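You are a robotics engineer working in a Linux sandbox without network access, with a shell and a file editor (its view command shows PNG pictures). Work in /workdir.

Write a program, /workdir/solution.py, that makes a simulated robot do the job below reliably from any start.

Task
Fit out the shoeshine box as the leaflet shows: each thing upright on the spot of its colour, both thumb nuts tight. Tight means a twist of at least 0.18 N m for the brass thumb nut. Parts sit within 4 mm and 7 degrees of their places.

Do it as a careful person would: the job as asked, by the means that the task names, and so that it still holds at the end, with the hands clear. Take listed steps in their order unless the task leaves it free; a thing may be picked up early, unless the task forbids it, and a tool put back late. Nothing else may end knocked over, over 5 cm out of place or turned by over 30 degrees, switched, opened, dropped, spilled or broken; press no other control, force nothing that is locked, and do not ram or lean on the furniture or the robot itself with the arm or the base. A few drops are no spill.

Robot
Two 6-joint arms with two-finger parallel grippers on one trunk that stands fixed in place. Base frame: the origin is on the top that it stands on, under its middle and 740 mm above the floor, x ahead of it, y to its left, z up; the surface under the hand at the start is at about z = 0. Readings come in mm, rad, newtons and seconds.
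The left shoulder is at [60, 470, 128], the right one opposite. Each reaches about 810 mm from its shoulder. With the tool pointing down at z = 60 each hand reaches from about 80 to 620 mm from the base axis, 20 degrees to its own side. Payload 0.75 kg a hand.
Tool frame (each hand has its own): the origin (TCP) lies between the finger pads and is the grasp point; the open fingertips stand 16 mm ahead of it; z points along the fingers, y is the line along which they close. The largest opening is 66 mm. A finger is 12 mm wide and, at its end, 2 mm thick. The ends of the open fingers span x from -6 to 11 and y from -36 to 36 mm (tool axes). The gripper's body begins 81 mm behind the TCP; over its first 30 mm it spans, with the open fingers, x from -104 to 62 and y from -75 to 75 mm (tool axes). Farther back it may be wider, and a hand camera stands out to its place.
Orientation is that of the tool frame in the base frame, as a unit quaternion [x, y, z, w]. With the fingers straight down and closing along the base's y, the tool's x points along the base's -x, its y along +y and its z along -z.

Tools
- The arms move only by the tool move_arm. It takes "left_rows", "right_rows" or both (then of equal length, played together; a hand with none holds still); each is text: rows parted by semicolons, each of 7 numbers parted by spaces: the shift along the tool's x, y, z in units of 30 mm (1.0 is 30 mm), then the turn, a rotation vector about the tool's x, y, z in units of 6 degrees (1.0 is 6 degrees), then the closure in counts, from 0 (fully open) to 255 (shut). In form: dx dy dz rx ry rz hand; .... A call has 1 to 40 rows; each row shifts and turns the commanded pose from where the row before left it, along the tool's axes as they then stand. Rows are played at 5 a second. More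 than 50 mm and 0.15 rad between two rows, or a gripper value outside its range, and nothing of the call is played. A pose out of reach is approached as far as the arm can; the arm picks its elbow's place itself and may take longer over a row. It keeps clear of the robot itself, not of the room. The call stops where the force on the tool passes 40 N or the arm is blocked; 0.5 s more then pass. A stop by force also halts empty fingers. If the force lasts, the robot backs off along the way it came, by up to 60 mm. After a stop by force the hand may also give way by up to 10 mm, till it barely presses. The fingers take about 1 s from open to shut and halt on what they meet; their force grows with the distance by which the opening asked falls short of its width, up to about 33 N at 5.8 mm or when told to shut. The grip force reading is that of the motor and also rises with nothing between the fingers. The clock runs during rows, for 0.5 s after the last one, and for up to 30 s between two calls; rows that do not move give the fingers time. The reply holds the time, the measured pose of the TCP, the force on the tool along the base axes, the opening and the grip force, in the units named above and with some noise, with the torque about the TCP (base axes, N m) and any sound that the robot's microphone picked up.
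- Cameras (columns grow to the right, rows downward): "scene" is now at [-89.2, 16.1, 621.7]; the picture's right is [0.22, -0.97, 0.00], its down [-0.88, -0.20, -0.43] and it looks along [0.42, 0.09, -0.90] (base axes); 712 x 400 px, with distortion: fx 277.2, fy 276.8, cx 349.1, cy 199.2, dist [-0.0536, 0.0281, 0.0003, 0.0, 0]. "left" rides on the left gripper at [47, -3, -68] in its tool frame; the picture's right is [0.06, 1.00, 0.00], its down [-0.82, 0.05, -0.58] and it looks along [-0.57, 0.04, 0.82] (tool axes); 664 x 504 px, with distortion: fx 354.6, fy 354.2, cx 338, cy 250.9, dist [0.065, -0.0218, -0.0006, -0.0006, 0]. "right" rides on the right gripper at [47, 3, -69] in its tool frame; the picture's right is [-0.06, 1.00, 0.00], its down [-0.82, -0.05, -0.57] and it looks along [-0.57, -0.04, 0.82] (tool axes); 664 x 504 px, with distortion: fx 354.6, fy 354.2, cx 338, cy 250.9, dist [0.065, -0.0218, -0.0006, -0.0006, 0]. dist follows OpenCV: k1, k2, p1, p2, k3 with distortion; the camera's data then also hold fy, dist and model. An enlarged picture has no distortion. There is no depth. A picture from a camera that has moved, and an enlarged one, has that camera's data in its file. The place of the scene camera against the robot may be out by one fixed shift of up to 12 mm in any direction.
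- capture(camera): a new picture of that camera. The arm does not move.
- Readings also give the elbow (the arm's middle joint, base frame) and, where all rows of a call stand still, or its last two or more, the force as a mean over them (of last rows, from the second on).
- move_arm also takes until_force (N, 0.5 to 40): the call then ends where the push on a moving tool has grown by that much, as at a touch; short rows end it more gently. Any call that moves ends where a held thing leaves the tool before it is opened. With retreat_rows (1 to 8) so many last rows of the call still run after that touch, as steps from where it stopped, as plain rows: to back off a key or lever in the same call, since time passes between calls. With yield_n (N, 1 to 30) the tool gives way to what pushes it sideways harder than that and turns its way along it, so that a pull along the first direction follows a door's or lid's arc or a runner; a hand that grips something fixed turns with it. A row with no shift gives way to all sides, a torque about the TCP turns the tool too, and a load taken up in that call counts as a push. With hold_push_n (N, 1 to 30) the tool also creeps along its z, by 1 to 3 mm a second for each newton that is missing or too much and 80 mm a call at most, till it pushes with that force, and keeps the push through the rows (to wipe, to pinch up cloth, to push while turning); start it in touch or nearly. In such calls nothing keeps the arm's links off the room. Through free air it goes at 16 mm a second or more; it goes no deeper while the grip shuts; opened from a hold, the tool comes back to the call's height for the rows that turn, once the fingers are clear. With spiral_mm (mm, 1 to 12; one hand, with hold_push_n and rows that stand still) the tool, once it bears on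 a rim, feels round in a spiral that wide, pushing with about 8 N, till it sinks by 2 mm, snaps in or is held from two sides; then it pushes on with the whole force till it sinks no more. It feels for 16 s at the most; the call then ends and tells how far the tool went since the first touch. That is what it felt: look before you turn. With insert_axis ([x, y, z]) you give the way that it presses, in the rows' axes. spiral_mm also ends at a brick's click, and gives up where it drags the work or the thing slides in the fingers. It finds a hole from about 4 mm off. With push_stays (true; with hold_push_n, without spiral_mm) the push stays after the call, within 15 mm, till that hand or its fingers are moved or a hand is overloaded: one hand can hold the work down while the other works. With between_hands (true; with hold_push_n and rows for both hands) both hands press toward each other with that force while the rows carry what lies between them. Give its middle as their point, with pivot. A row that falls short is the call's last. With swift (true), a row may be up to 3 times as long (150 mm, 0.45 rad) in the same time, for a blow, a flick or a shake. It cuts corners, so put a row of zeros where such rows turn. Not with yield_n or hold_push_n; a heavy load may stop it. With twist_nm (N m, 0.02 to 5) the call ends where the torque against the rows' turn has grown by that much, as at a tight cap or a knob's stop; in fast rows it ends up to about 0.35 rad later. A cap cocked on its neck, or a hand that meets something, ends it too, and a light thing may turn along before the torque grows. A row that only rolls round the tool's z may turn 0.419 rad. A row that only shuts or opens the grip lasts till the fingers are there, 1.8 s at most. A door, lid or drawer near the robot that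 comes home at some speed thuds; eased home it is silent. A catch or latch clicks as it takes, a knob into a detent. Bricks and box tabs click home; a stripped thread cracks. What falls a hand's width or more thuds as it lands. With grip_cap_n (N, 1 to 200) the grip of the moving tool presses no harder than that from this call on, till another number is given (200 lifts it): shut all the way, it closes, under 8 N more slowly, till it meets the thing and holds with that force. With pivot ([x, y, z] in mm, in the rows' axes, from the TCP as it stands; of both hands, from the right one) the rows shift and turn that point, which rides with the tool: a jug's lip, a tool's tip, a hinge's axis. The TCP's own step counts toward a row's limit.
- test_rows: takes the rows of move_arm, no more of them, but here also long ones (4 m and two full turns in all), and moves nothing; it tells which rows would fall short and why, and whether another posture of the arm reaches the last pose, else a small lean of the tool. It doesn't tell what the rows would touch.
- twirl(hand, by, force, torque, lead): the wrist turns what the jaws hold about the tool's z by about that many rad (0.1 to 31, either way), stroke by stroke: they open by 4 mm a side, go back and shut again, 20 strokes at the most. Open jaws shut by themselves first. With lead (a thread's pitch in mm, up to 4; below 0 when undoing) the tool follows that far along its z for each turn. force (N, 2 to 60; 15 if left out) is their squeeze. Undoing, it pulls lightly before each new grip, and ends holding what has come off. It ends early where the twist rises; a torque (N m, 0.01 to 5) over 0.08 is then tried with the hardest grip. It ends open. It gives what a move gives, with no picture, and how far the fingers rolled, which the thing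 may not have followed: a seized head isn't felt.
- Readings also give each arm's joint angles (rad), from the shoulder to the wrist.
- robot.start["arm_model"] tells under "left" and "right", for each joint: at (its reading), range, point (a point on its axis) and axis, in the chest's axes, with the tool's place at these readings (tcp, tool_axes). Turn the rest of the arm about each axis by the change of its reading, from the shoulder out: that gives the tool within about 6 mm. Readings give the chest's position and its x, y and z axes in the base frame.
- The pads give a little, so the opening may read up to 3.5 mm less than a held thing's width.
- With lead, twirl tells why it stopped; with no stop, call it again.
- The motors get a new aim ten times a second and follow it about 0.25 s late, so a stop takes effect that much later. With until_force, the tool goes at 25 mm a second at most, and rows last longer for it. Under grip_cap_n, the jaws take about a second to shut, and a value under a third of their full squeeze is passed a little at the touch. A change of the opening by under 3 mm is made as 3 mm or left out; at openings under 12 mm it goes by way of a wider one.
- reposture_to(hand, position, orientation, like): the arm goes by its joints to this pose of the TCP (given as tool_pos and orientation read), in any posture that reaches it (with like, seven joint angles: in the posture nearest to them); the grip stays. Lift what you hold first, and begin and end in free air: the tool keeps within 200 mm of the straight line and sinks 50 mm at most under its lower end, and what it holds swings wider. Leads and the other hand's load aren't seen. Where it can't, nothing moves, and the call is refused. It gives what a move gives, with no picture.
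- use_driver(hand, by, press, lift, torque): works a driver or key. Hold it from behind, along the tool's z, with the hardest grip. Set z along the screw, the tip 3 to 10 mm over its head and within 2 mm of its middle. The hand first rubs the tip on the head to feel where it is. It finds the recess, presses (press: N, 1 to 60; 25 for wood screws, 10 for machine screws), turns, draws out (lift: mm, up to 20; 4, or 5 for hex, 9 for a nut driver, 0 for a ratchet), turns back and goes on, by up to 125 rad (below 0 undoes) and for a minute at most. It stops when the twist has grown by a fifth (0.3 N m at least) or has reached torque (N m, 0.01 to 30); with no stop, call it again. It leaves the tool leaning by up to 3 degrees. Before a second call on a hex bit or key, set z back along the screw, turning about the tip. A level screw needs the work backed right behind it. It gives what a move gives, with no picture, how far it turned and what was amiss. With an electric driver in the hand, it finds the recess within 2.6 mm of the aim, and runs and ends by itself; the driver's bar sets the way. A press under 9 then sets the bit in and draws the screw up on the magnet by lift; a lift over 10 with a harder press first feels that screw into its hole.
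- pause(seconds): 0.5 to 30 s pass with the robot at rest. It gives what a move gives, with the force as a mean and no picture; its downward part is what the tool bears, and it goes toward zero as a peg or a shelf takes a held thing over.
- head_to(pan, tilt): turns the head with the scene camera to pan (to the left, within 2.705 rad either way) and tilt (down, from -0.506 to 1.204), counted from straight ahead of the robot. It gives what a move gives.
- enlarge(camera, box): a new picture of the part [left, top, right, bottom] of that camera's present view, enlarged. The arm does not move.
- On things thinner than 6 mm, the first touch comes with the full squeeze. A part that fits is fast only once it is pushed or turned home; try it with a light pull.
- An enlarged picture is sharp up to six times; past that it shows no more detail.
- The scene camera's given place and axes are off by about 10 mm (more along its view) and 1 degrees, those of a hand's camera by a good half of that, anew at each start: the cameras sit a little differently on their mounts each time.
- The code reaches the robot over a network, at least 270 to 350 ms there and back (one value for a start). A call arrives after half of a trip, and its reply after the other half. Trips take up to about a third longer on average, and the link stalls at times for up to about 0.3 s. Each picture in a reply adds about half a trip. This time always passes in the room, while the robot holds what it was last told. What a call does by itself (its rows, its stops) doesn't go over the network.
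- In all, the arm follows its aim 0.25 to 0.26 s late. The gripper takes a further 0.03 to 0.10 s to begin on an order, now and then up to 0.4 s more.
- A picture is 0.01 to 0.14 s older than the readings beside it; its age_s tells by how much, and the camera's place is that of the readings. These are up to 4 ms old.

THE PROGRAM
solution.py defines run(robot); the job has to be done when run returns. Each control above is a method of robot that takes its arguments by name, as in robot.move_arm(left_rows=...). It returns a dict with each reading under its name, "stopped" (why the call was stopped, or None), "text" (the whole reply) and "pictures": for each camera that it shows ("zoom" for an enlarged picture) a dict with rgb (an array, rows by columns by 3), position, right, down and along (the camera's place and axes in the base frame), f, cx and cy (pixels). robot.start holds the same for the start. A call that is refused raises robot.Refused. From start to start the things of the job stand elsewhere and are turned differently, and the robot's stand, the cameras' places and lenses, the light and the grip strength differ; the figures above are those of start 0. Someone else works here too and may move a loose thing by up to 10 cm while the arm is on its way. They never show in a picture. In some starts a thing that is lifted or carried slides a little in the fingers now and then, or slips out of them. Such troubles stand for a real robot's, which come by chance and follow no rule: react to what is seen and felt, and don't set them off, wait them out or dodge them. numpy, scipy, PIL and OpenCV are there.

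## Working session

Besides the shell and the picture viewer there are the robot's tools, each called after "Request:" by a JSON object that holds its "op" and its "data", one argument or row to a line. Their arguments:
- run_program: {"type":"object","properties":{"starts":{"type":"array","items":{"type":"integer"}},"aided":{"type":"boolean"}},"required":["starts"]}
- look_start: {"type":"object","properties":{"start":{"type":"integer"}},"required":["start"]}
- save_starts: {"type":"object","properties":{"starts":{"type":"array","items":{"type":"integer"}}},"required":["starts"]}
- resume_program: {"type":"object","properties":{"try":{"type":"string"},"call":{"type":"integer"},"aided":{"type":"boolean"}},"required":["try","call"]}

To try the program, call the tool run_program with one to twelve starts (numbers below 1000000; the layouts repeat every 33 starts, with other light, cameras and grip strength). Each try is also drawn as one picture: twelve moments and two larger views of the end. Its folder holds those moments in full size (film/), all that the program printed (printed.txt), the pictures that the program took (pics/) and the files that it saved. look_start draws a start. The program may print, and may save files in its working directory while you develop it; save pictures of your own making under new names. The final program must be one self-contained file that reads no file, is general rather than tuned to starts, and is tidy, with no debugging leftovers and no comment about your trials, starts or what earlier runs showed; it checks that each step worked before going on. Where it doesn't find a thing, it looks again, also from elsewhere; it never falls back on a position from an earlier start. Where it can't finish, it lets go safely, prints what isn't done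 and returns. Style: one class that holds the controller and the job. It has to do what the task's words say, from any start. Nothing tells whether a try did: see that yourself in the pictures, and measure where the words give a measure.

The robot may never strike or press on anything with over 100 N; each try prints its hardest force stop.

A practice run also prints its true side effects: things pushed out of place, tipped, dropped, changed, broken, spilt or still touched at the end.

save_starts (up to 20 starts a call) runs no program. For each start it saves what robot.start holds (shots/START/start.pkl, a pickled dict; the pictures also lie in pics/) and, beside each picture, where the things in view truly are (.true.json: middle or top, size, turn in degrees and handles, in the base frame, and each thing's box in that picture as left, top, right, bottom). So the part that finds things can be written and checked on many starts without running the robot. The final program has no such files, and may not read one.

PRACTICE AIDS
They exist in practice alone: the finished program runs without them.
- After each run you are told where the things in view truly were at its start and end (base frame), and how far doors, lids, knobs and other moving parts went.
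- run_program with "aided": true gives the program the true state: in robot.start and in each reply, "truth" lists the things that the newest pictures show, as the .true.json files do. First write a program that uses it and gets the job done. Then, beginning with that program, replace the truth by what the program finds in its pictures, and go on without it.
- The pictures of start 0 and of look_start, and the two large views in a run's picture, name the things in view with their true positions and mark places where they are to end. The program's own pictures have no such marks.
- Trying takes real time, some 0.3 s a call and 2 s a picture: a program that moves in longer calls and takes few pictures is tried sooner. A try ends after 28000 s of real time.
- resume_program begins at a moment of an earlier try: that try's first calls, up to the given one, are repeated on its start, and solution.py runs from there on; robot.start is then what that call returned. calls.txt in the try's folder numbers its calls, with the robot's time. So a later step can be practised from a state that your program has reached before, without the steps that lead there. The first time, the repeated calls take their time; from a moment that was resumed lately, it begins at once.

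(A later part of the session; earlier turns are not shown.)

Request:
{"op": "run_program", "data": {
  "starts": [1007,1001,1003,1101,1102,1103,1104,1105,1106,1107,1108,1109],
  "aided": true
}}

```text
start 1007: the program ran to its end; ended at 436 s after 174 calls; force stops 0; side effects: none; picture: runs/051_start1007/film.png
truly, at the start (base frame, mm): shoeshine box middle [403.0, 83.0, 74.0], turned -97.0 degrees; long divider middle [307.0, 353.0, 34.0], turned -110.0 degrees; short divider middle [241.0, 377.0, 34.0], turned -110.0 degrees; short divider middle [274.0, 365.0, 34.0], turned -110.0 degrees; blue cleaner bottle middle [469.0, -357.0, 48.0], turned -153.0 degrees; white whitener bottle middle [220.0, -150.0, 48.0], turned 121.0 degrees; yellow dauber brush middle [258.0, -214.0, 39.0], turned 6.0 degrees; black cream jar middle [303.0, -136.0, 28.0], turned 0.0 degrees; red cream jar middle [429.0, -140.0, 28.0], turned 1.0 degrees; green cream jar middle [135.0, -352.0, 28.0], turned -153.0 degrees; bridge bar middle [172.0, 95.0, 12.0], turned -95.0 degrees; green footrest middle [433.0, 335.0, 11.0], turned 105.0 degrees; brass thumb nut middle [470.0, -255.0, 8.0], turned 2.0 degrees; brass thumb nut middle [130.0, -128.0, 8.0], turned -50.0 degrees; leaflet middle [617.0, 70.0, 133.0], turned -90.0 degrees; wooden divider holder middle [274.0, 365.0, 13.0], turned -110.0 degrees
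truly, at the end (base frame, mm): shoeshine box middle [403.0, 83.0, 74.0], turned -97.0 degrees; long divider middle [403.0, 82.0, 33.0], turned -97.0 degrees; short divider middle [408.0, 121.0, 33.0], turned -7.0 degrees; short divider middle [398.0, 44.0, 33.0], turned -7.0 degrees; blue cleaner bottle middle [469.0, -357.0, 48.0], turned -153.0 degrees; white whitener bottle middle [220.0, -150.0, 48.0], turned 121.0 degrees; yellow dauber brush middle [258.0, -214.0, 39.0], turned 6.0 degrees; black cream jar middle [303.0, -136.0, 28.0], turned 0.0 degrees; red cream jar middle [429.0, -140.0, 28.0], turned 1.0 degrees; green cream jar middle [135.0, -352.0, 28.0], turned -153.0 degrees; bridge bar middle [172.0, 95.0, 12.0], turned -95.0 degrees; green footrest middle [433.0, 335.0, 11.0], turned 105.0 degrees; brass thumb nut middle [470.0, -255.0, 8.0], turned 2.0 degrees; brass thumb nut middle [130.0, -128.0, 8.0], turned -50.0 degrees; wooden divider holder middle [260.0, 369.0, 13.0], turned -111.0 degrees
The box is fitted out.

start 1001: the program ran to its end; ended at 416 s after 171 calls; force stops 0; side effects: none; picture: runs/051_start1001/film.png
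truly, at the start (base frame, mm): shoeshine box middle [340.0, 79.0, 74.0], turned -89.0 degrees; long divider middle [326.0, 342.0, 34.0], turned -113.0 degrees; short divider middle [262.0, 369.0, 34.0], turned -113.0 degrees; short divider middle [294.0, 355.0, 34.0], turned -113.0 degrees; blue cleaner bottle middle [185.0, -155.0, 48.0], turned -100.0 degrees; white whitener bottle middle [206.0, -321.0, 48.0], turned -128.0 degrees; yellow dauber brush middle [365.0, -259.0, 39.0], turned 88.0 degrees; black cream jar middle [379.0, -371.0, 28.0], turned 12.0 degrees; red cream jar middle [109.0, 73.0, 28.0], turned -109.0 degrees; green cream jar middle [557.0, -354.0, 28.0], turned -14.0 degrees; bridge bar middle [63.0, 252.0, 12.0], turned 129.0 degrees; green footrest middle [468.0, 202.0, 11.0], turned -89.0 degrees; brass thumb nut middle [455.0, -259.0, 8.0], turned 168.0 degrees; brass thumb nut middle [274.0, -103.0, 8.0], turned 14.0 degrees; leaflet middle [629.0, 163.0, 133.0], turned -92.0 degrees; wooden divider holder middle [294.0, 355.0, 13.0], turned -113.0 degrees
truly, at the end (base frame, mm): shoeshine box middle [340.0, 79.0, 74.0], turned -89.0 degrees; long divider middle [340.0, 79.0, 33.0], turned 91.0 degrees; short divider middle [340.0, 118.0, 33.0], turned -179.0 degrees; short divider middle [340.0, 40.0, 33.0], turned -179.0 degrees; blue cleaner bottle middle [185.0, -155.0, 48.0], turned -100.0 degrees; white whitener bottle middle [206.0, -321.0, 48.0], turned -128.0 degrees; yellow dauber brush middle [365.0, -259.0, 39.0], turned 88.0 degrees; black cream jar middle [379.0, -371.0, 28.0], turned 12.0 degrees; red cream jar middle [109.0, 73.0, 28.0], turned -109.0 degrees; green cream jar middle [557.0, -354.0, 28.0],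 turned -14.0 degrees; bridge bar middle [63.0, 252.0, 12.0], turned 129.0 degrees; green footrest middle [468.0, 202.0, 11.0], turned -89.0 degrees; brass thumb nut middle [455.0, -259.0, 8.0], turned 168.0 degrees; brass thumb nut middle [274.0, -103.0, 8.0], turned 14.0 degrees; wooden divider holder middle [281.0, 361.0, 13.0], turned -112.0 degrees
The box is fitted out.

start 1003: the program ran to its end; ended at 529 s after 215 calls; force stops 0; side effects: none; picture: runs/051_start1003/film.png
truly, at the start (base frame, mm): shoeshine box middle [350.0, 85.0, 74.0], turned -95.0 degrees; long divider middle [237.0, 366.0, 34.0], turned -61.0 degrees; short divider middle [176.0, 331.0, 34.0], turned -61.0 degrees; short divider middle [207.0, 348.0, 34.0], turned -61.0 degrees; blue cleaner bottle middle [376.0, -193.0, 48.0], turned 176.0 degrees; white whitener bottle middle [373.0, -106.0, 48.0], turned 10.0 degrees; yellow dauber brush middle [233.0, -389.0, 39.0], turned -33.0 degrees; black cream jar middle [454.0, -242.0, 28.0], turned 171.0 degrees; red cream jar middle [148.0, -80.0, 28.0], turned -85.0 degrees; green cream jar middle [275.0, -223.0, 28.0], turned -14.0 degrees; bridge bar middle [218.0, 108.0, 12.0], turned -87.0 degrees; green footrest middle [407.0, 333.0, 11.0], turned 140.0 degrees; brass thumb nut middle [153.0, -281.0, 8.0], turned -131.0 degrees; brass thumb nut middle [549.0, -376.0, 8.0], turned 150.0 degrees; leaflet middle [605.0, 137.0, 133.0], turned -90.0 degrees; wooden divider holder middle [207.0, 348.0, 13.0], turned -61.0 degrees
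truly, at the end (base frame, mm): shoeshine box middle [350.0, 85.0, 74.0], turned -95.0 degrees; long divider middle [351.0, 85.0, 33.0], turned -95.0 degrees; short divider middle [355.0, 123.0, 33.0], turned -5.0 degrees; short divider middle [347.0, 46.0, 33.0], turned -5.0 degrees; blue cleaner bottle middle [376.0, -193.0, 48.0], turned 176.0 degrees; white whitener bottle middle [373.0, -106.0, 48.0], turned 10.0 degrees; yellow dauber brush middle [233.0, -389.0, 39.0], turned -33.0 degrees; black cream jar middle [454.0, -242.0, 28.0], turned 171.0 degrees; red cream jar middle [148.0, -80.0, 28.0], turned -85.0 degrees; green cream jar middle [275.0, -223.0, 28.0], turned -14.0 degrees; bridge bar middle [218.0, 108.0, 12.0], turned -87.0 degrees; green footrest middle [407.0, 333.0, 11.0], turned 140.0 degrees; brass thumb nut middle [153.0, -281.0, 8.0], turned -131.0 degrees; brass thumb nut middle [549.0, -376.0, 8.0], turned 150.0 degrees; wooden divider holder middle [201.0, 348.0, 13.0], turned -64.0 degrees
Setback: the short divider 2 has turned in the fingers
The box is fitted out.

start 1101: the program ran to its end; ended at 462 s after 188 calls; force stops 0; side effects: none; picture: runs/051_start1101/film.png
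truly, at the start (base frame, mm): shoeshine box middle [337.0, -31.0, 74.0], turned -92.0 degrees; long divider middle [228.0, 233.0, 34.0], turned -110.0 degrees; short divider middle [162.0, 256.0, 34.0], turned -110.0 degrees; short divider middle [195.0, 244.0, 34.0], turned -110.0 degrees; blue cleaner bottle middle [327.0, -272.0, 48.0], turned 136.0 degrees; white whitener bottle middle [322.0, -521.0, 48.0], turned -122.0 degrees; yellow dauber brush middle [395.0, -286.0, 39.0], turned 55.0 degrees; black cream jar middle [114.0, -239.0, 28.0], turned 108.0 degrees; red cream jar middle [460.0, -105.0, 28.0], turned 104.0 degrees; green cream jar middle [202.0, -334.0, 28.0], turned -57.0 degrees; bridge bar middle [152.0, -38.0, 12.0], turned -63.0 degrees; green footrest middle [370.0, 310.0, 11.0], turned 123.0 degrees; brass thumb nut middle [347.0, -426.0, 8.0], turned 174.0 degrees; brass thumb nut middle [533.0, -352.0, 8.0], turned 18.0 degrees; wooden divider holder middle [195.0, 244.0, 13.0], turned -110.0 degrees
truly, at the end (base frame, mm): shoeshine box middle [336.0, -32.0, 74.0], turned -91.0 degrees; long divider middle [336.0, -32.0, 33.0], turned -91.0 degrees; short divider middle [157.0, 258.0, 34.0], turned -109.0 degrees; short divider middle [335.0, -71.0, 33.0], turned -1.0 degrees; blue cleaner bottle middle [327.0, -272.0, 48.0], turned 136.0 degrees; white whitener bottle middle [322.0, -521.0, 48.0], turned -122.0 degrees; yellow dauber brush middle [395.0, -286.0, 39.0], turned 55.0 degrees; black cream jar middle [114.0, -239.0, 28.0], turned 108.0 degrees; red cream jar middle [460.0, -105.0, 28.0], turned 104.0 degrees; green cream jar middle [202.0, -334.0, 28.0], turned -57.0 degrees; bridge bar middle [152.0, -38.0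, 12.0], turned -63.0 degrees; green footrest middle [370.0, 310.0, 11.0], turned 123.0 degrees; brass thumb nut middle [347.0, -426.0, 8.0], turned 174.0 degrees; brass thumb nut middle [533.0, -352.0, 8.0], turned 18.0 degrees; wooden divider holder middle [190.0, 247.0, 13.0], turned -109.0 degrees
The box is fitted out.

start 1102: the program ran to its end; ended at 324 s after 133 calls; force stops 0; side effects: none; picture: runs/051_start1102/film.png
truly, at the start (base frame, mm): shoeshine box middle [350.0, 85.0, 74.0], turned -95.0 degrees; long divider middle [237.0, 366.0, 34.0], turned -61.0 degrees; short divider middle [176.0, 331.0, 34.0], turned -61.0 degrees; short divider middle [207.0, 348.0, 34.0], turned -61.0 degrees; blue cleaner bottle middle [376.0, -193.0, 48.0], turned 176.0 degrees; white whitener bottle middle [373.0, -106.0, 48.0], turned 10.0 degrees; yellow dauber brush middle [233.0, -389.0, 39.0], turned -33.0 degrees; black cream jar middle [454.0, -242.0, 28.0], turned 171.0 degrees; red cream jar middle [148.0, -80.0, 28.0], turned -85.0 degrees; green cream jar middle [275.0, -223.0, 28.0], turned -14.0 degrees; bridge bar middle [218.0, 108.0, 12.0], turned -87.0 degrees; green footrest middle [407.0, 333.0, 11.0], turned 140.0 degrees; brass thumb nut middle [153.0, -281.0, 8.0], turned -131.0 degrees; brass thumb nut middle [549.0, -376.0, 8.0], turned 150.0 degrees; leaflet middle [605.0, 137.0, 133.0], turned -90.0 degrees; wooden divider holder middle [207.0, 348.0, 13.0], turned -61.0 degrees
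truly, at the end (base frame, mm): shoeshine box middle [350.0, 85.0, 74.0], turned -95.0 degrees; long divider middle [350.0, 85.0, 33.0], turned -95.0 degrees; short divider middle [173.0, 330.0, 34.0], turned -61.0 degrees; short divider middle [346.0, 46.0, 33.0], turned -5.0 degrees; blue cleaner bottle middle [376.0, -193.0, 48.0], turned 176.0 degrees; white whitener bottle middle [373.0, -106.0, 48.0], turned 10.0 degrees; yellow dauber brush middle [233.0, -389.0, 39.0], turned -33.0 degrees; black cream jar middle [454.0, -242.0, 28.0], turned 171.0 degrees; red cream jar middle [148.0, -80.0, 28.0], turned -85.0 degrees; green cream jar middle [275.0, -223.0, 28.0], turned -14.0 degrees; bridge bar middle [218.0, 108.0, 12.0], turned -87.0 degrees; green footrest middle [407.0, 333.0, 11.0], turned 140.0 degrees; brass thumb nut middle [153.0, -281.0, 8.0], turned -131.0 degrees; brass thumb nut middle [549.0, -376.0, 8.0], turned 150.0 degrees; wooden divider holder middle [203.0, 348.0, 13.0], turned -61.0 degrees; untagged baby shoe middle [238.0, -810.0, 21.0], turned 177.0 degrees
The box is fitted out.

start 1103: the program ran to its end; ended at 493 s after 198 calls; force stops 0; side effects: none; picture: runs/051_start1103/film.png
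truly, at the start (base frame, mm): shoeshine box middle [325.0, -41.0, 74.0], turned -91.0 degrees; long divider middle [373.0, 230.0, 34.0], turned -85.0 degrees; short divider middle [303.0, 223.0, 34.0], turned -85.0 degrees; short divider middle [338.0, 226.0, 34.0], turned -85.0 degrees; blue cleaner bottle middle [428.0, -263.0, 48.0], turned -124.0 degrees; white whitener bottle middle [345.0, -318.0, 48.0], turned -86.0 degrees; yellow dauber brush middle [541.0, -367.0, 39.0], turned 124.0 degrees; black cream jar middle [148.0, -319.0, 28.0], turned -175.0 degrees; red cream jar middle [328.0, -406.0, 28.0], turned -36.0 degrees; green cream jar middle [280.0, -248.0, 28.0], turned -18.0 degrees; bridge bar middle [214.0, -30.0, 12.0], turned -90.0 degrees; green footrest middle [488.0, 289.0, 11.0], turned -57.0 degrees; brass thumb nut middle [179.0, -453.0, 8.0], turned 38.0 degrees; brass thumb nut middle [152.0, -29.0, 8.0], turned -83.0 degrees; wooden divider holder middle [338.0, 226.0, 13.0], turned -85.0 degrees
truly, at the end (base frame, mm): shoeshine box middle [325.0, -44.0, 74.0], turned -91.0 degrees; long divider middle [325.0, -45.0, 33.0], turned -91.0 degrees; short divider middle [324.0, -83.0, 33.0], turned 179.0 degrees; short divider middle [328.0, 228.0, 34.0], turned -85.0 degrees; blue cleaner bottle middle [428.0, -263.0, 48.0], turned -124.0 degrees; white whitener bottle middle [345.0, -318.0, 48.0], turned -86.0 degrees; yellow dauber brush middle [541.0, -367.0, 39.0], turned 124.0 degrees; black cream jar middle [148.0, -319.0, 28.0], turned -175.0 degrees; red cream jar middle [328.0, -406.0, 28.0], turned -36.0 degrees; green cream jar middle [280.0, -248.0, 28.0], turned -18.0 degrees; bridge bar middle [214.0, -30.0,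 12.0], turned -90.0 degrees; green footrest middle [488.0, 289.0, 11.0], turned -57.0 degrees; brass thumb nut middle [179.0, -453.0, 8.0], turned 38.0 degrees; brass thumb nut middle [152.0, -29.0, 8.0], turned -83.0 degrees; wooden divider holder middle [328.0, 228.0, 13.0], turned -85.0 degrees
The box is fitted out.

start 1104: the program ran to its end; ended at 331 s after 144 calls; force stops 0; side effects: none; picture: runs/051_start1104/film.png
truly, at the start (base frame, mm): shoeshine box middle [333.0, 47.0, 74.0], turned 178.0 degrees; long divider middle [259.0, 290.0, 34.0], turned -67.0 degrees; short divider middle [194.0, 263.0, 34.0], turned -67.0 degrees; short divider middle [227.0, 276.0, 34.0], turned -67.0 degrees; blue cleaner bottle middle [518.0, -377.0, 48.0], turned -62.0 degrees; white whitener bottle middle [432.0, -320.0, 48.0], turned -79.0 degrees; yellow dauber brush middle [421.0, -162.0, 39.0], turned -161.0 degrees; black cream jar middle [278.0, -296.0, 28.0], turned 141.0 degrees; red cream jar middle [216.0, -463.0, 28.0], turned 110.0 degrees; green cream jar middle [405.0, -432.0, 28.0], turned 81.0 degrees; bridge bar middle [120.0, -116.0, 12.0], turned 90.0 degrees; green footrest middle [418.0, 300.0, 11.0], turned -119.0 degrees; brass thumb nut middle [372.0, -237.0, 8.0], turned 105.0 degrees; brass thumb nut middle [237.0, -90.0, 8.0], turned 31.0 degrees; leaflet middle [622.0, -13.0, 133.0], turned -92.0 degrees; wooden divider holder middle [227.0, 276.0, 13.0], turned -67.0 degrees
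truly, at the end (base frame, mm): shoeshine box middle [311.0, 64.0, 74.0], turned -169.0 degrees; long divider middle [311.0, 64.0, 33.0], turned 11.0 degrees; short divider middle [191.0, 262.0, 34.0], turned -67.0 degrees; short divider middle [273.0, 56.0, 33.0], turned -79.0 degrees; blue cleaner bottle middle [518.0, -377.0, 48.0], turned -62.0 degrees; white whitener bottle middle [432.0, -320.0, 48.0], turned -79.0 degrees; yellow dauber brush middle [421.0, -162.0, 39.0], turned -161.0 degrees; black cream jar middle [278.0, -296.0, 28.0], turned 141.0 degrees; red cream jar middle [216.0, -463.0, 28.0], turned 110.0 degrees; green cream jar middle [405.0, -432.0, 28.0], turned 81.0 degrees; bridge bar middle [120.0, -116.0, 12.0], turned 90.0 degrees; green footrest middle [418.0, 300.0, 11.0], turned -119.0 degrees; brass thumb nut middle [372.0, -237.0, 8.0], turned 105.0 degrees; brass thumb nut middle [237.0, -90.0, 8.0], turned 31.0 degrees; wooden divider holder middle [224.0, 276.0, 13.0], turned -67.0 degrees
The box is fitted out.

start 1105: the program ran to its end; ended at 321 s after 136 calls; force stops 0; side effects: none; picture: runs/051_start1105/film.png
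truly, at the start (base frame, mm): shoeshine box middle [378.0, 54.0, 74.0], turned -105.0 degrees; long divider middle [320.0, 398.0, 34.0], turned -89.0 degrees; short divider middle [250.0, 397.0, 34.0], turned -89.0 degrees; short divider middle [285.0, 397.0, 34.0], turned -89.0 degrees; blue cleaner bottle middle [311.0, -171.0, 48.0], turned -8.0 degrees; white whitener bottle middle [397.0, -176.0, 48.0], turned 102.0 degrees; yellow dauber brush middle [234.0, -250.0, 39.0], turned 90.0 degrees; black cream jar middle [125.0, -218.0, 28.0], turned -28.0 degrees; red cream jar middle [128.0, -305.0, 28.0], turned 87.0 degrees; green cream jar middle [358.0, -310.0, 28.0], turned -88.0 degrees; bridge bar middle [97.0, 133.0, 12.0], turned 87.0 degrees; green footrest middle [426.0, 324.0, 11.0], turned 85.0 degrees; brass thumb nut middle [216.0, 187.0, 8.0], turned -58.0 degrees; brass thumb nut middle [192.0, -47.0, 8.0], turned 91.0 degrees; wooden divider holder middle [285.0, 397.0, 13.0], turned -89.0 degrees; leaflet middle [621.0, 41.0, 133.0], turned -91.0 degrees
truly, at the end (base frame, mm): shoeshine box middle [378.0, 54.0, 74.0], turned -105.0 degrees; long divider middle [378.0, 54.0, 33.0], turned -106.0 degrees; short divider middle [240.0, 397.0, 34.0], turned -89.0 degrees; short divider middle [368.0, 16.0, 33.0], turned -15.0 degrees; blue cleaner bottle middle [311.0, -171.0, 48.0], turned -8.0 degrees; white whitener bottle middle [397.0, -176.0, 48.0], turned 102.0 degrees; yellow dauber brush middle [234.0, -250.0, 39.0], turned 90.0 degrees; black cream jar middle [125.0, -218.0, 28.0], turned -28.0 degrees; red cream jar middle [128.0, -305.0, 28.0], turned 87.0 degrees; green cream jar middle [358.0, -310.0, 28.0], turned -88.0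 degrees; bridge bar middle [97.0, 133.0, 12.0], turned 87.0 degrees; green footrest middle [426.0, 324.0, 11.0], turned 85.0 degrees; brass thumb nut middle [216.0, 187.0, 8.0], turned -58.0 degrees; brass thumb nut middle [192.0, -47.0, 8.0], turned 91.0 degrees; wooden divider holder middle [275.0, 398.0, 13.0], turned -89.0 degrees
The box is fitted out.

start 1106: the program ran to its end; ended at 379 s after 162 calls; force stops 0; side effects: none; picture: runs/051_start1106/film.png
truly, at the start (base frame, mm): shoeshine box middle [403.0, 83.0, 74.0], turned -97.0 degrees; long divider middle [307.0, 353.0, 34.0], turned -110.0 degrees; short divider middle [241.0, 377.0, 34.0], turned -110.0 degrees; short divider middle [274.0, 365.0, 34.0], turned -110.0 degrees; blue cleaner bottle middle [469.0, -357.0, 48.0], turned -153.0 degrees; white whitener bottle middle [220.0, -150.0, 48.0], turned 121.0 degrees; yellow dauber brush middle [259.0, -214.0, 39.0], turned 6.0 degrees; black cream jar middle [303.0, -136.0, 28.0], turned 0.0 degrees; red cream jar middle [429.0, -140.0, 28.0], turned 1.0 degrees; green cream jar middle [135.0, -352.0, 28.0], turned -153.0 degrees; bridge bar middle [172.0, 95.0, 12.0], turned -95.0 degrees; green footrest middle [433.0, 336.0, 11.0], turned 105.0 degrees; brass thumb nut middle [470.0, -255.0, 8.0], turned 2.0 degrees; brass thumb nut middle [130.0, -128.0, 8.0], turned -50.0 degrees; leaflet middle [617.0, 70.0, 133.0], turned -90.0 degrees; wooden divider holder middle [274.0, 365.0, 13.0], turned -110.0 degrees
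truly, at the end (base frame, mm): shoeshine box middle [392.0, 69.0, 74.0], turned -109.0 degrees; long divider middle [392.0, 69.0, 33.0], turned -109.0 degrees; short divider middle [231.0, 381.0, 34.0], turned -110.0 degrees; short divider middle [380.0, 31.0, 33.0], turned 161.0 degrees; blue cleaner bottle middle [469.0, -357.0, 48.0], turned -153.0 degrees; white whitener bottle middle [220.0, -150.0, 48.0], turned 121.0 degrees; yellow dauber brush middle [259.0, -214.0, 39.0], turned 6.0 degrees; black cream jar middle [303.0, -136.0, 28.0], turned 0.0 degrees; red cream jar middle [429.0, -140.0, 28.0], turned 1.0 degrees; green cream jar middle [135.0, -352.0, 28.0], turned -153.0 degrees; bridge bar middle [172.0, 95.0, 12.0], turned -95.0 degrees; green footrest middle [433.0, 336.0, 11.0], turned 105.0 degrees; brass thumb nut middle [470.0, -255.0, 8.0], turned 2.0 degrees; brass thumb nut middle [130.0, -128.0, 8.0], turned -50.0 degrees; wooden divider holder middle [264.0, 370.0, 13.0], turned -110.0 degrees
The box is fitted out.

start 1107: the program ran to its end; ended at 480 s after 190 calls; force stops 0; side effects: none; picture: runs/051_start1107/film.png
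truly, at the start (base frame, mm): shoeshine box middle [320.0, -60.0, 74.0], turned -95.0 degrees; long divider middle [272.0, 300.0, 34.0], turned -87.0 degrees; short divider middle [202.0, 296.0, 34.0], turned -87.0 degrees; short divider middle [237.0, 298.0, 34.0], turned -87.0 degrees; blue cleaner bottle middle [396.0, -473.0, 48.0], turned 44.0 degrees; white whitener bottle middle [331.0, -272.0, 48.0], turned -91.0 degrees; yellow dauber brush middle [289.0, -342.0, 39.0], turned -70.0 degrees; black cream jar middle [224.0, -311.0, 28.0], turned -102.0 degrees; red cream jar middle [10.0, -265.0, 28.0], turned 93.0 degrees; green cream jar middle [319.0, -446.0, 28.0], turned -104.0 degrees; bridge bar middle [111.0, -23.0, 12.0], turned -86.0 degrees; green footrest middle [394.0, 245.0, 11.0], turned -127.0 degrees; brass thumb nut middle [521.0, -333.0, 8.0], turned 37.0 degrees; brass thumb nut middle [459.0, -51.0, 8.0], turned 41.0 degrees; wooden divider holder middle [237.0, 298.0, 13.0], turned -87.0 degrees
truly, at the end (base frame, mm): shoeshine box middle [320.0, -60.0, 74.0], turned -95.0 degrees; long divider middle [320.0, -60.0, 33.0], turned -96.0 degrees; short divider middle [316.0, -98.0, 33.0], turned -5.0 degrees; short divider middle [232.0, 299.0, 34.0], turned -87.0 degrees; blue cleaner bottle middle [396.0, -473.0, 48.0], turned 44.0 degrees; white whitener bottle middle [331.0, -272.0, 48.0], turned -91.0 degrees; yellow dauber brush middle [289.0, -342.0, 39.0], turned -70.0 degrees; black cream jar middle [224.0, -311.0, 28.0], turned -102.0 degrees; red cream jar middle [10.0, -265.0, 28.0], turned 93.0 degrees; green cream jar middle [319.0, -446.0, 28.0], turned -104.0 degrees; bridge bar middle [111.0, -23.0, 12.0],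 turned -86.0 degrees; green footrest middle [394.0, 245.0, 11.0], turned -127.0 degrees; brass thumb nut middle [521.0, -333.0, 8.0], turned 37.0 degrees; brass thumb nut middle [459.0, -51.0, 8.0], turned 41.0 degrees; wooden divider holder middle [232.0, 299.0, 13.0], turned -87.0 degrees
The box is fitted out.

start 1108: the program ran to its end; ended at 313 s after 139 calls; force stops 0; side effects: none; picture: runs/051_start1108/film.png
truly, at the start (base frame, mm): shoeshine box middle [334.0, 91.0, 74.0], turned -89.0 degrees; long divider middle [276.0, 410.0, 34.0], turned -89.0 degrees; short divider middle [206.0, 408.0, 34.0], turned -89.0 degrees; short divider middle [241.0, 409.0, 34.0], turned -89.0 degrees; blue cleaner bottle middle [495.0, -304.0, 48.0], turned 164.0 degrees; white whitener bottle middle [130.0, -20.0, 48.0], turned -30.0 degrees; yellow dauber brush middle [446.0, -83.0, 39.0], turned 169.0 degrees; black cream jar middle [491.0, -163.0, 28.0], turned -89.0 degrees; red cream jar middle [252.0, -413.0, 28.0], turned -25.0 degrees; green cream jar middle [162.0, -240.0, 28.0], turned 120.0 degrees; bridge bar middle [209.0, 124.0, 12.0], turned 84.0 degrees; green footrest middle [404.0, 461.0, 11.0], turned -156.0 degrees; brass thumb nut middle [407.0, -230.0, 8.0], turned -98.0 degrees; brass thumb nut middle [105.0, -164.0, 8.0], turned 54.0 degrees; leaflet middle [614.0, 94.0, 133.0], turned -86.0 degrees; wooden divider holder middle [241.0, 409.0, 13.0], turned -89.0 degrees
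truly, at the end (base frame, mm): shoeshine box middle [334.0, 91.0, 74.0], turned -89.0 degrees; long divider middle [334.0, 91.0, 33.0], turned -89.0 degrees; short divider middle [197.0, 408.0, 34.0], turned -88.0 degrees; short divider middle [335.0, 52.0, 33.0], turned 1.0 degrees; blue cleaner bottle middle [495.0, -304.0, 48.0], turned 164.0 degrees; white whitener bottle middle [130.0, -20.0, 48.0], turned -30.0 degrees; yellow dauber brush middle [446.0, -83.0, 39.0], turned 169.0 degrees; black cream jar middle [491.0, -163.0, 28.0], turned -89.0 degrees; red cream jar middle [252.0, -413.0, 28.0], turned -25.0 degrees; green cream jar middle [162.0, -240.0, 28.0], turned 120.0 degrees; bridge bar middle [209.0, 124.0, 12.0], turned 84.0 degrees; green footrest middle [404.0, 461.0, 11.0], turned -156.0 degrees; brass thumb nut middle [407.0, -230.0, 8.0], turned -98.0 degrees; brass thumb nut middle [105.0, -164.0, 8.0], turned 54.0 degrees; wooden divider holder middle [232.0, 409.0, 13.0], turned -88.0 degrees
Setback: the long divider has turned in the fingers
The box is fitted out.

start 1109: the program ran to its end; ended at 566 s after 229 calls; force stops 0; side effects: none; picture: runs/051_start1109/film.png
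truly, at the start (base frame, mm): shoeshine box middle [395.0, -43.0, 74.0], turned -98.0 degrees; long divider middle [363.0, 307.0, 34.0], turned -80.0 degrees; short divider middle [294.0, 294.0, 34.0], turned -80.0 degrees; short divider middle [329.0, 301.0, 34.0], turned -80.0 degrees; blue cleaner bottle middle [412.0, -245.0, 48.0], turned -50.0 degrees; white whitener bottle middle [249.0, -83.0, 48.0], turned 164.0 degrees; yellow dauber brush middle [419.0, -356.0, 39.0], turned -30.0 degrees; black cream jar middle [375.0, -464.0, 28.0], turned -58.0 degrees; red cream jar middle [233.0, -250.0, 28.0], turned 142.0 degrees; green cream jar middle [220.0, -423.0, 28.0], turned 27.0 degrees; bridge bar middle [130.0, -120.0, 12.0], turned 78.0 degrees; green footrest middle [186.0, 353.0, 11.0], turned -74.0 degrees; brass thumb nut middle [244.0, 100.0, 8.0], turned -108.0 degrees; brass thumb nut middle [311.0, -367.0, 8.0], turned 179.0 degrees; leaflet middle [625.0, -33.0, 133.0], turned -91.0 degrees; wooden divider holder middle [329.0, 301.0, 13.0], turned -80.0 degrees
truly, at the end (base frame, mm): shoeshine box middle [394.0, -44.0, 74.0], turned -99.0 degrees; long divider middle [394.0, -44.0, 33.0], turned -99.0 degrees; short divider middle [345.0, 309.0, 34.0], turned 101.0 degrees; short divider middle [388.0, -83.0, 33.0], turned -9.0 degrees; blue cleaner bottle middle [412.0, -245.0, 48.0], turned -50.0 degrees; white whitener bottle middle [249.0, -83.0, 48.0], turned 164.0 degrees; yellow dauber brush middle [419.0, -356.0, 39.0], turned -30.0 degrees; black cream jar middle [375.0, -464.0, 28.0], turned -58.0 degrees; red cream jar middle [233.0, -250.0, 28.0], turned 142.0 degrees; green cream jar middle [220.0, -423.0, 28.0], turned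 27.0 degrees; bridge bar middle [130.0, -120.0, 12.0], turned 78.0 degrees; green footrest middle [186.0, 353.0, 11.0], turned -74.0 degrees; brass thumb nut middle [244.0, 100.0, 8.0], turned -108.0 degrees; brass thumb nut middle [311.0, -367.0, 8.0], turned 179.0 degrees; wooden divider holder middle [310.0, 303.0, 13.0], turned -79.0 degrees
Setback: the short divider 2 has turned in the fingers
The box is fitted out.
```

```bash
cd /workdir; md5sum solution.py src_050/solution_final.py; ls runs | tail -20; grep -E "SWING|SWUNG|ROLL|TROUBLE|SLID" runs/051_*/log.txt | head -60
```

```text
ca142c2da371348adaafec4d727749cf  solution.py
00eefc84b2772fa5ec79b0a08d00e60d  src_050/solution_final.py
050_start1004
050_start1005
050_start1006
050_start1007
050_start1008
050_start1009
050_start1010
050_start1011
051_start1001
051_start1003
051_start1007
051_start1101
051_start1102
051_start1103
051_start1104
051_start1105
051_start1106
051_start1107
051_start1108
051_start1109
runs/051_start1003/log.txt:TROUBLE 143 the short divider 2 has turned in the fingers
runs/051_start1003/log.txt:   SWING [0.0 0.0 0.0 | 0.0 0.0 0.0] 0.95 n101 s1.0 // 0.95 n101 s2.6 // 0.95 n101 s2.4 // 0.28 n118 s3.0 // 0.38 n35 s3.5  // 0.26 n119 s2.3 // 0.40 n36 s4.4  // 0.51 n114 s4.1 // 0.41 n44 s1.9  // 0.29 n98 s1.6  // 0.34 n49 s3.2 
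runs/051_start1101/log.txt:SWUNG? 102 3.9
runs/051_start1102/log.txt:SWUNG? 99 3.8
runs/051_start1103/log.txt:SWUNG? 107 3.9
runs/051_start1104/log.txt:SLIDE BOX 80 [334.3 41.9 -0.1 | 0.1 0.0 176.9] -> [310.3 65.9 -0.1 | -0.1 0.0 -166.0] slack -35 -> 23
runs/051_start1104/log.txt:SLID BOX 98 [313.8 61.2 -0.0 | 0.0 0.0 -169.8] slack 11
runs/051_start1104/log.txt:SWUNG? 115 3.8
runs/051_start1105/log.txt:SWUNG? 102 4.0
runs/051_start1106/log.txt:SLIDE BOX 48 [403.2 84.3 -0.0 | -0.1 0.1 -96.6] -> [379.2 60.3 -0.0 | -0.1 0.1 -113.8] slack 10 -> 52
runs/051_start1106/log.txt:SLID BOX 67 [392.6 69.8 -0.0 | -0.0 0.0 -109.0] slack 37
runs/051_start1106/log.txt:SWUNG? 130 3.9
runs/051_start1107/log.txt:SWUNG? 101 3.8
runs/051_start1108/log.txt:TROUBLE 61 the long divider has turned in the fingers
runs/051_start1108/log.txt:   SWING [-0.0 -0.0 0.0 | 0.0 0.0 0.0] 0.92 n145 s0.5 // 0.92 n145 s2.1 // 0.92 n145 s2.7 // 0.95 n145 s4.3 // 0.59 n144 s4.1 // 0.31 n90 s3.9  // 0.43 n79 s4.9  // 0.39 n89 s3.6  // 0.36 n81 s3.6  // 0.35 n44 s4.8  // 0.35 n61 s2.9 
runs/051_start1108/log.txt:SWUNG? 107 3.8
runs/051_start1109/log.txt:SWUNG? 99 3.8
runs/051_start1109/log.txt:TROUBLE 100 the short divider 2 has turned in the fingers
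runs/051_start1109/log.txt:   SWING [-0.0 0.0 0.0 | 0.0 0.0 0.0] 0.98 n98 s2.7  // 0.99 n98 s1.6  // 0.86 n98 s5.2  // 0.99 n98 s2.0  // 0.33 n25 s4.8  // 0.99 n98 s3.7  // 0.53 n15 s3.6  // 0.38 n93 s4.6  // 0.25 n85 s1.7  // 0.36 n46 s3.9 
```

```bash
cd /workdir; cp src_050/solution_final.py solution.py; cat src/build.sh; cat src/p[1-9]*.py > /tmp/new_final.py; diff src_050/solution_final.py /tmp/new_final.py; wc -l /tmp/new_final.py; cat tmp/judge.py; head -30 tmp/b050.txt
```

```text
#!/bin/bash
# build.sh [test.py]: with a test file, a debug build; without, the final program
cd /workdir/src
if [ -n "$1" ]; then cat p[1-8]*.py dbg.py "$@" > ../solution.py; else cat p[1-9]*.py > ../solution.py; fi
python -m pyflakes ../solution.py 2>/dev/null | head; python -m py_compile ../solution.py
447a448,452
> def swung(angle):
>     """A turn about the line between the pads, in the tool's frame."""
>     return PADS @ turn(y=angle) @ inverse(PADS)
> 
> 
1736a1742,1753
>     def find_swing(self, view, name):
>         """Takes a held thing to have swung about the pads as far as fits a view best."""
>         thing, doubt, best = self.things[name], self.doubt, None
>         held = chosen = thing.pose
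>         for angle in (0, 0.4, -0.4, 0.8, -0.8, 1.2, -1.2, 1.6, -1.6, 2, -2):
>             thing.pose, self.doubt = swung(angle) @ held, doubt.copy()
>             self.loosen(name, SLID[1])
>             fit = self.fit(view, name)
>             if fit and (best is None or fit.merit > 0.6 and outdoes(fit, best)):
>                 best, chosen = fit, thing.pose
>         thing.pose, self.doubt = chosen, doubt
> 
1750c1767,1769
<                 belief = self.state.copy(), self.doubt.copy()
---
>                 belief = self.state.copy(), self.doubt.copy(), self.things[name].pose
>                 if not self.kinds[name].round:
>                     self.find_swing(view, name)
1753c1772
<                         and self.measure(self.snap(hand), name)):
---
>                         and self.measure(self.snap(hand), name) is not False):
1755c1774
<                 self.state, self.doubt = belief
---
>                 self.state, self.doubt, self.things[name].pose = belief
1998a2018,2051
>     def roll_upright(self, hand):
>         """Sets a thing that has swung far on its lowest edge, and rolls it upright about that."""
>         name = self.arms[hand].held
>         sort, grasp, ground = self.kinds[name], self.holding_at(hand, np.eye(4)), self.ground(hand)
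>         spots = [spot @ spin for _, spot in self.free_spots(name, sort) for spin in sort.turns]
>         angles = [angle for angle in np.arange(-1.5, 1.6, 0.1)
>                   if np.pi - tilt_of(grasp @ swung(angle)) < max(STEEP_LEANS)]
>         options = [(self.strain(hand, spot @ grasp @ swung(angle), ground, sort.width + 12, 110)
>                     + 8 * abs(angle), angle, spot) for angle, spot in product(angles, spots)]
>         cost, angle, spot = min(options, key=lambda option: option[0], default=(np.inf, 0, None))
>         if cost == np.inf:
>             raise Trouble(f"the {name} cannot be set down as it is held")
>         tool = spot @ grasp @ swung(angle)
>         poses = [tool @ swung(-angle * share) @ inverse(grasp) for share in np.linspace(0, 1, 25)]
>         under = sort.skin[sort.skin[:, 2] < 0.1]
>         edge = under[apply(poses[0], under)[:, 2].argmin()]
>         arc = [shift(*apply(spot, edge) - apply(pose, edge)) @ tool for pose in poses]
>         self.travel(hand, shift(z=30) @ arc[0])
>         self.align(hand, shift(z=10) @ arc[0], 3)
>         self.lower(hand, arc[0])
>         self.play(hand, [self.reach(hand, shift(z=-1.5) @ pose) for pose in arc])
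>         self.note(name, hand, inverse(tool) @ spot, GRIPPED)
>         self.lower(hand, tool)
> 
>     def put_as_it_hangs(self, hand):
>         name = self.arms[hand].held
>         with suppress(Trouble):
>             places = [(*spot[:2, 3], 150) for _, spot in self.free_spots(name, self.kinds[name])]
>             paths = (self.way_to(hand, shift(*place) @ self.facing(hand, place))
>                      for place in places)
>             self.follow(hand, next(filter(None, paths), None))
>         with suppress(Trouble):
>             self.lower(hand, shift(z=-self.outline(name)[:, 2].min()) @ self.where(hand))
> 
2000c2053
<         """Sets the held thing down at a stop, where it came from or, failing those, as it hangs."""
---
>         """Sets the held thing down at a stop, where it came from or, failing those, anywhere."""
2003c2056
<         self.play(hand, self.raised(hand, arm.joints, 40)[1:])
---
>         self.play(hand, self.raised(hand, arm.joints, 40 if self.kinds[name].round else 120)[1:])
2013,2019c2066,2069
<         with suppress(Trouble):
<             places = [(*spot[:2, 3], 150) for _, spot in self.free_spots(name, self.kinds[name])]
<             paths = (self.way_to(hand, shift(*place) @ self.facing(hand, place))
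<                      for place in places)
<             self.follow(hand, next(filter(None, paths), None))
<         with suppress(Trouble):
<             self.lower(hand, shift(z=-self.outline(name)[:, 2].min()) @ self.where(hand))
---
>         try:
>             self.roll_upright(hand)
>         except Trouble:
>             self.put_as_it_hangs(hand)
2076,2077c2126,2127
<         attempts, surveyed = Counter(), False
<         while self.to_do() and attempts[len(self.done)] < 12:
---
>         attempts, setbacks, surveyed = Counter(), Counter(), False
>         while self.to_do() and attempts[len(self.done)] < 12 and 4 not in setbacks.values():
2085a2136
>                 setbacks[len(self.done), str(trouble)] += 1
2145 /tmp/new_final.py
import sys, math
import numpy as np
# run: box x y yaw | long | short short | blue white brush black red green | bar | foot | nut nut   (x y z yaw each)
SEATS = dict(long=[(0,0)], short=[(-39,0),(39,0)], blue=[(-79,35)], white=[(0,35)], brush=[(79,35)], black=[(-79,-35)], red=[(0,-35)], green=[(79,-35)], bar=[(0,0)], foot=[(0,0)], nut=[(-126,0),(126,0)])
ORDER = 'long short short blue white brush black red green bar foot nut nut'.split()
for line in open(sys.argv[1]):
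    name, *parts = line.strip().split('|'); rows = [list(map(float, p.split())) for p in parts]
    bx, by, ba = rows[0]; a = math.radians(ba); R = np.array([[math.cos(a), math.sin(a)], [-math.sin(a), math.cos(a)]])
    out = []; worst = 0; turn = 0
    for k, r in zip(ORDER, rows[1:]):
        p = R @ (np.array(r[:2]) - (bx, by)); d = min(np.linalg.norm(p - s) for s in SEATS[k]); worst = max(worst, d)
        if len(r) > 2:
            t = r[2] - ba - 90 * (k == 'short'); m = 360 if k == 'foot' else 180; turn = max(turn, abs((t + m / 2) % m - m / 2))
        out.append('%s %.1f' % (k, d))
    print(name, 'worst %.1f mm %.0f deg :' % (worst, turn), ', '.join(out))
1000|336 -69 -89|336 -68 -89|336 -30 1|337 -107 1|370 9|372 -69|371 -147|300 9|302 -70|303 -149|337 -69 -89|337 -69 -89|338 -195|334 57
1001|337 80 -90|337 80 90|338 119 -180|337 41 0|372 160|372 80|374 2|303 159|303 78|303 0|338 81 90|338 80 -89|336 206|338 -46
1002|334 -30 -91|334 -30 -91|335 9 -1|334 -69 -1|371 49|369 -31|367 -110|302 49|299 -30|298 -109|334 -29 -91|334 -30 -91|336 96|332 -156
1003|350 84 -95|350 84 -95|354 123 -5|347 45 -5|393 159|386 83|378 2|323 167|316 86|308 9|351 84 -95|351 84 -95|338 -41|361 210
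1004|320 -40 -88|320 -40 -88|321 -79 2|318 -1 2|353 40|356 -39|357 -119|283 39|286 -41|288 -121|321 -39 -88|321 -40 -88|324 -166|316 86
1005|310 65 -166|311 65 14|348 75 -76|272 55 -76|396 52|318 32|243 12|379 117|302 100|225 78|310 65 -166|310 65 -166|433 95|188 35
1006|377 56 -105|377 57 -105|367 19 -15|388 94 -15|432 125|411 48|390 -30|363 143|343 64|323 -12|377 55 75|377 56 -104|410 178|345 -65
1008|318 -59 -94|318 -58 -94|321 -20 -4|315 -97 -4|357 17|352 -60|347 -140|289 24|283 -56|276 -135|318 -58 -94|318 -59 -94|327 67|308 -184
1009|332 91 -89|332 91 -89|332 129 -179|332 52 1|365 170|366 92|368 13|294 170|296 90|299 11|331 90 91|332 90 -89|329 217|334 -35
1010|393 -43 -97|393 -43 83|388 -82 -7|398 -5 -7|439 31|429 -47|419 -128|369 39|358 -40|348 -118|393 -43 83|393 -43 -97|409 82|378 -168
1011|320 40 -91|320 40 -91|321 79 179|319 1 -1|355 117|354 39|352 -39|284 120|286 41|284 -39|320 39 -91|320 40 -91|317 -86|322 166
```

```bash
cd /workdir; src/build.sh; awk 'length>100' solution.py | head; md5sum solution.py; mkdir -p src_052; cp src/p[1-9]*.py src_052/; cp solution.py src_052/solution_final.py; sed -n 1715,1785p solution.py; sed -n 2050,2145p solution.py
```

```text
90825dad0b8ed4700afea866261299a8  solution.py
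        self.kinds[name] = self.kinds[name].righted

    def has_dropped(self, hand):
        arm = self.arms[hand]
        return arm.held is not None and arm.opening < self.kinds[arm.held].width - 4.5

    def check_hold(self, hand):
        """Makes sure that the hand still has its thing, and sees how it holds it.

        So close a view tells little of a hanging thing, which is therefore taken to be where it
        was gripped unless it has clearly slid.
        """
        name = self.arms[hand].held
        sort = self.kinds[name]
        if self.has_dropped(hand):
            raise Trouble(f"the {name} has slipped out")
        view = self.snap(hand)
        before, belief = self.where(name), (self.state.copy(), self.doubt.copy())
        self.loosen(name, sort.give * CREEP)
        seen = self.measure(view, name, *sort.give * SLID)
        slide = inverse(before) @ self.where(name)
        if seen is False or tilt_of(slide) > 0.14:
            raise Trouble(f"the {name} has turned in the fingers")
        if sort.hangs and np.linalg.norm(slide[:3, 3]) < 3.5:
            self.state, self.doubt = belief
        return view

    def find_swing(self, view, name):
        """Takes a held thing to have swung about the pads as far as fits a view best."""
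        thing, doubt, best = self.things[name], self.doubt, None
        held = chosen = thing.pose
        for angle in (0, 0.4, -0.4, 0.8, -0.8, 1.2, -1.2, 1.6, -1.6, 2, -2):
            thing.pose, self.doubt = swung(angle) @ held, doubt.copy()
            self.loosen(name, SLID[1])
            fit = self.fit(view, name)
            if fit and (best is None or fit.merit > 0.6 and outdoes(fit, best)):
                best, chosen = fit, thing.pose
        thing.pose, self.doubt = chosen, doubt

    def present(self, hand):
        """Holds a thing up to the head camera, side on, to see how it lies in the fingers."""
        name = self.arms[hand].held
        place = np.array([290, math.copysign(150, self.arms[hand].shoulder[1]), 310])
        x, y, _ = place - self.overview.pose[:3, 3]
        for side in (1, -1):
            path = self.way_to(hand, shift(*place) @ turn(z=math.atan2(y, x) + side * np.pi / 2)
                               @ turn(y=np.pi))
            if path:
                self.follow(hand, path)
                reach = np.linalg.norm(self.outline(name) - place, axis=1).max()
                view = self.snap("scene", place + 1.2 * reach * np.vstack([np.eye(3), -np.eye(3)]))
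                self.measure(view, hand + " fingers")
                belief = self.state.copy(), self.doubt.copy(), self.things[name].pose
                if not self.kinds[name].round:
                    self.find_swing(view, name)
                self.loosen(name, SLID[0])
                if (self.measure(view, name, SLID[1], TURNED)
                        and self.measure(self.snap(hand), name) is not False):
                    return
                self.state, self.doubt, self.things[name].pose = belief
        self.measure(self.snap(hand), name, *SLID, TURNED)

    def sight(self, hand, parent):
        """Measures the held thing and what it is to go into, from the hand and from the head."""
        name = self.arms[hand].held
        view = self.check_hold(hand)
        if parent is None:
            return
        self.loosen(parent, (0.4, 0.4, 0, 0, 0, 0.002))
        near = self.measure(view, parent, NUDGED)
        view = self.zoom(parent, name)
            self.lower(hand, shift(z=-self.outline(name)[:, 2].min()) @ self.where(hand))

    def set_aside(self, hand):
        """Sets the held thing down at a stop, where it came from or, failing those, anywhere."""
        arm = self.arms[hand]
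        name = arm.held
        self.play(hand, self.raised(hand, arm.joints, 40 if self.kinds[name].round else 120)[1:])
        self.take_stock()
        for attempt in range(3):
            with suppress(Trouble):
                self.present(hand)
                stops = [] if attempt == 1 else self.stops(name, self.kinds[name])
                parent, seat = self.bring(hand, [(*place, 0) for place in stops + [arm.origin]])
                self.put(hand, parent, seat)
                self.release(hand, parent, seat)
                return
        try:
            self.roll_upright(hand)
        except Trouble:
            self.put_as_it_hangs(hand)
        self.release(hand, None, np.eye(4))
        self.missing.add(name)

    def recover(self):
        """After trouble: sets down what a hand still holds and takes both hands out of the way."""
        for hand, arm in self.arms.items():
            if self.has_dropped(hand):
                self.hand_over(arm.held, None)
                self.missing.add(arm.held)
                arm.held = None
            if arm.held:
                self.set_aside(hand)
            elif arm.closure:
                self.set_opening(hand, min(66, arm.opening + 6))
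                self.play(hand, self.raised(hand, arm.joints, 60)[1:])
                self.set_opening(hand, 66)
        for hand in HANDS:
            self.park(hand)

    def to_do(self):
        return [name for name in STEPS if name not in self.done]

    def take_step(self):
        """Makes one attempt at the next step of the leaflet."""
        if self.to_do()[0] == "bar":
            self.recover()
        self.take_stock()
        if self.riders("box") and "box" not in self.missing:
            self.review()
        names = [name for name in self.to_do() if KINDS[name] is KINDS[self.to_do()[0]]]
        if not names:
            return
        if self.missing & {"box", *names, *(self.things[name].parent for name in names)}:
            self.recover()
            self.search_table()
        if "box" not in self.missing | self.handled and self.stud_slack(self.where("box")) < 11:
            place = self.handier_place()
            if self.stud_slack(place) > (8 if "bar" in self.done else 22):
                self.slide_box(place)
        plans = [self.plan(name) for name in names
                 if not self.missing & {"box", name, self.things[name].parent}]
        if not plans:
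            raise Trouble(f"the {names[0]} is not to be found")
        plan = min(plans, key=lambda plan: plan.cost)
        if plan.cost == np.inf:
            if self.things[plan.name].parent is None:
                self.missing.add(plan.name)
            raise Trouble(f"no hand can bring the {plan.name} to its place")
        self.failures[plan.name, plan.hand, plan.way] += 1
        self.parked = None
        if self.carry(plan):
            self.done.append(plan.name)
        elif not plan.seats:
            self.parked = plan.name

    def run(self):
        attempts, setbacks, surveyed = Counter(), Counter(), False
        while self.to_do() and attempts[len(self.done)] < 12 and 4 not in setbacks.values():
            attempts[len(self.done)] += 1
            try:
                if not surveyed:
                    self.survey()
                    surveyed = True
                self.take_step()
            except (Trouble, self.robot.Refused) as trouble:
                print("Setback:", trouble)
                setbacks[len(self.done), str(trouble)] += 1
                with suppress(Trouble, self.robot.Refused):
                    self.recover()
        with suppress(Trouble, self.robot.Refused):
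            self.recover()
        print("Not done: " + ", ".join(self.to_do()) if self.to_do() else "The box is fitted out.")


def run(robot):
    ShoeshineJob(robot).run()
```

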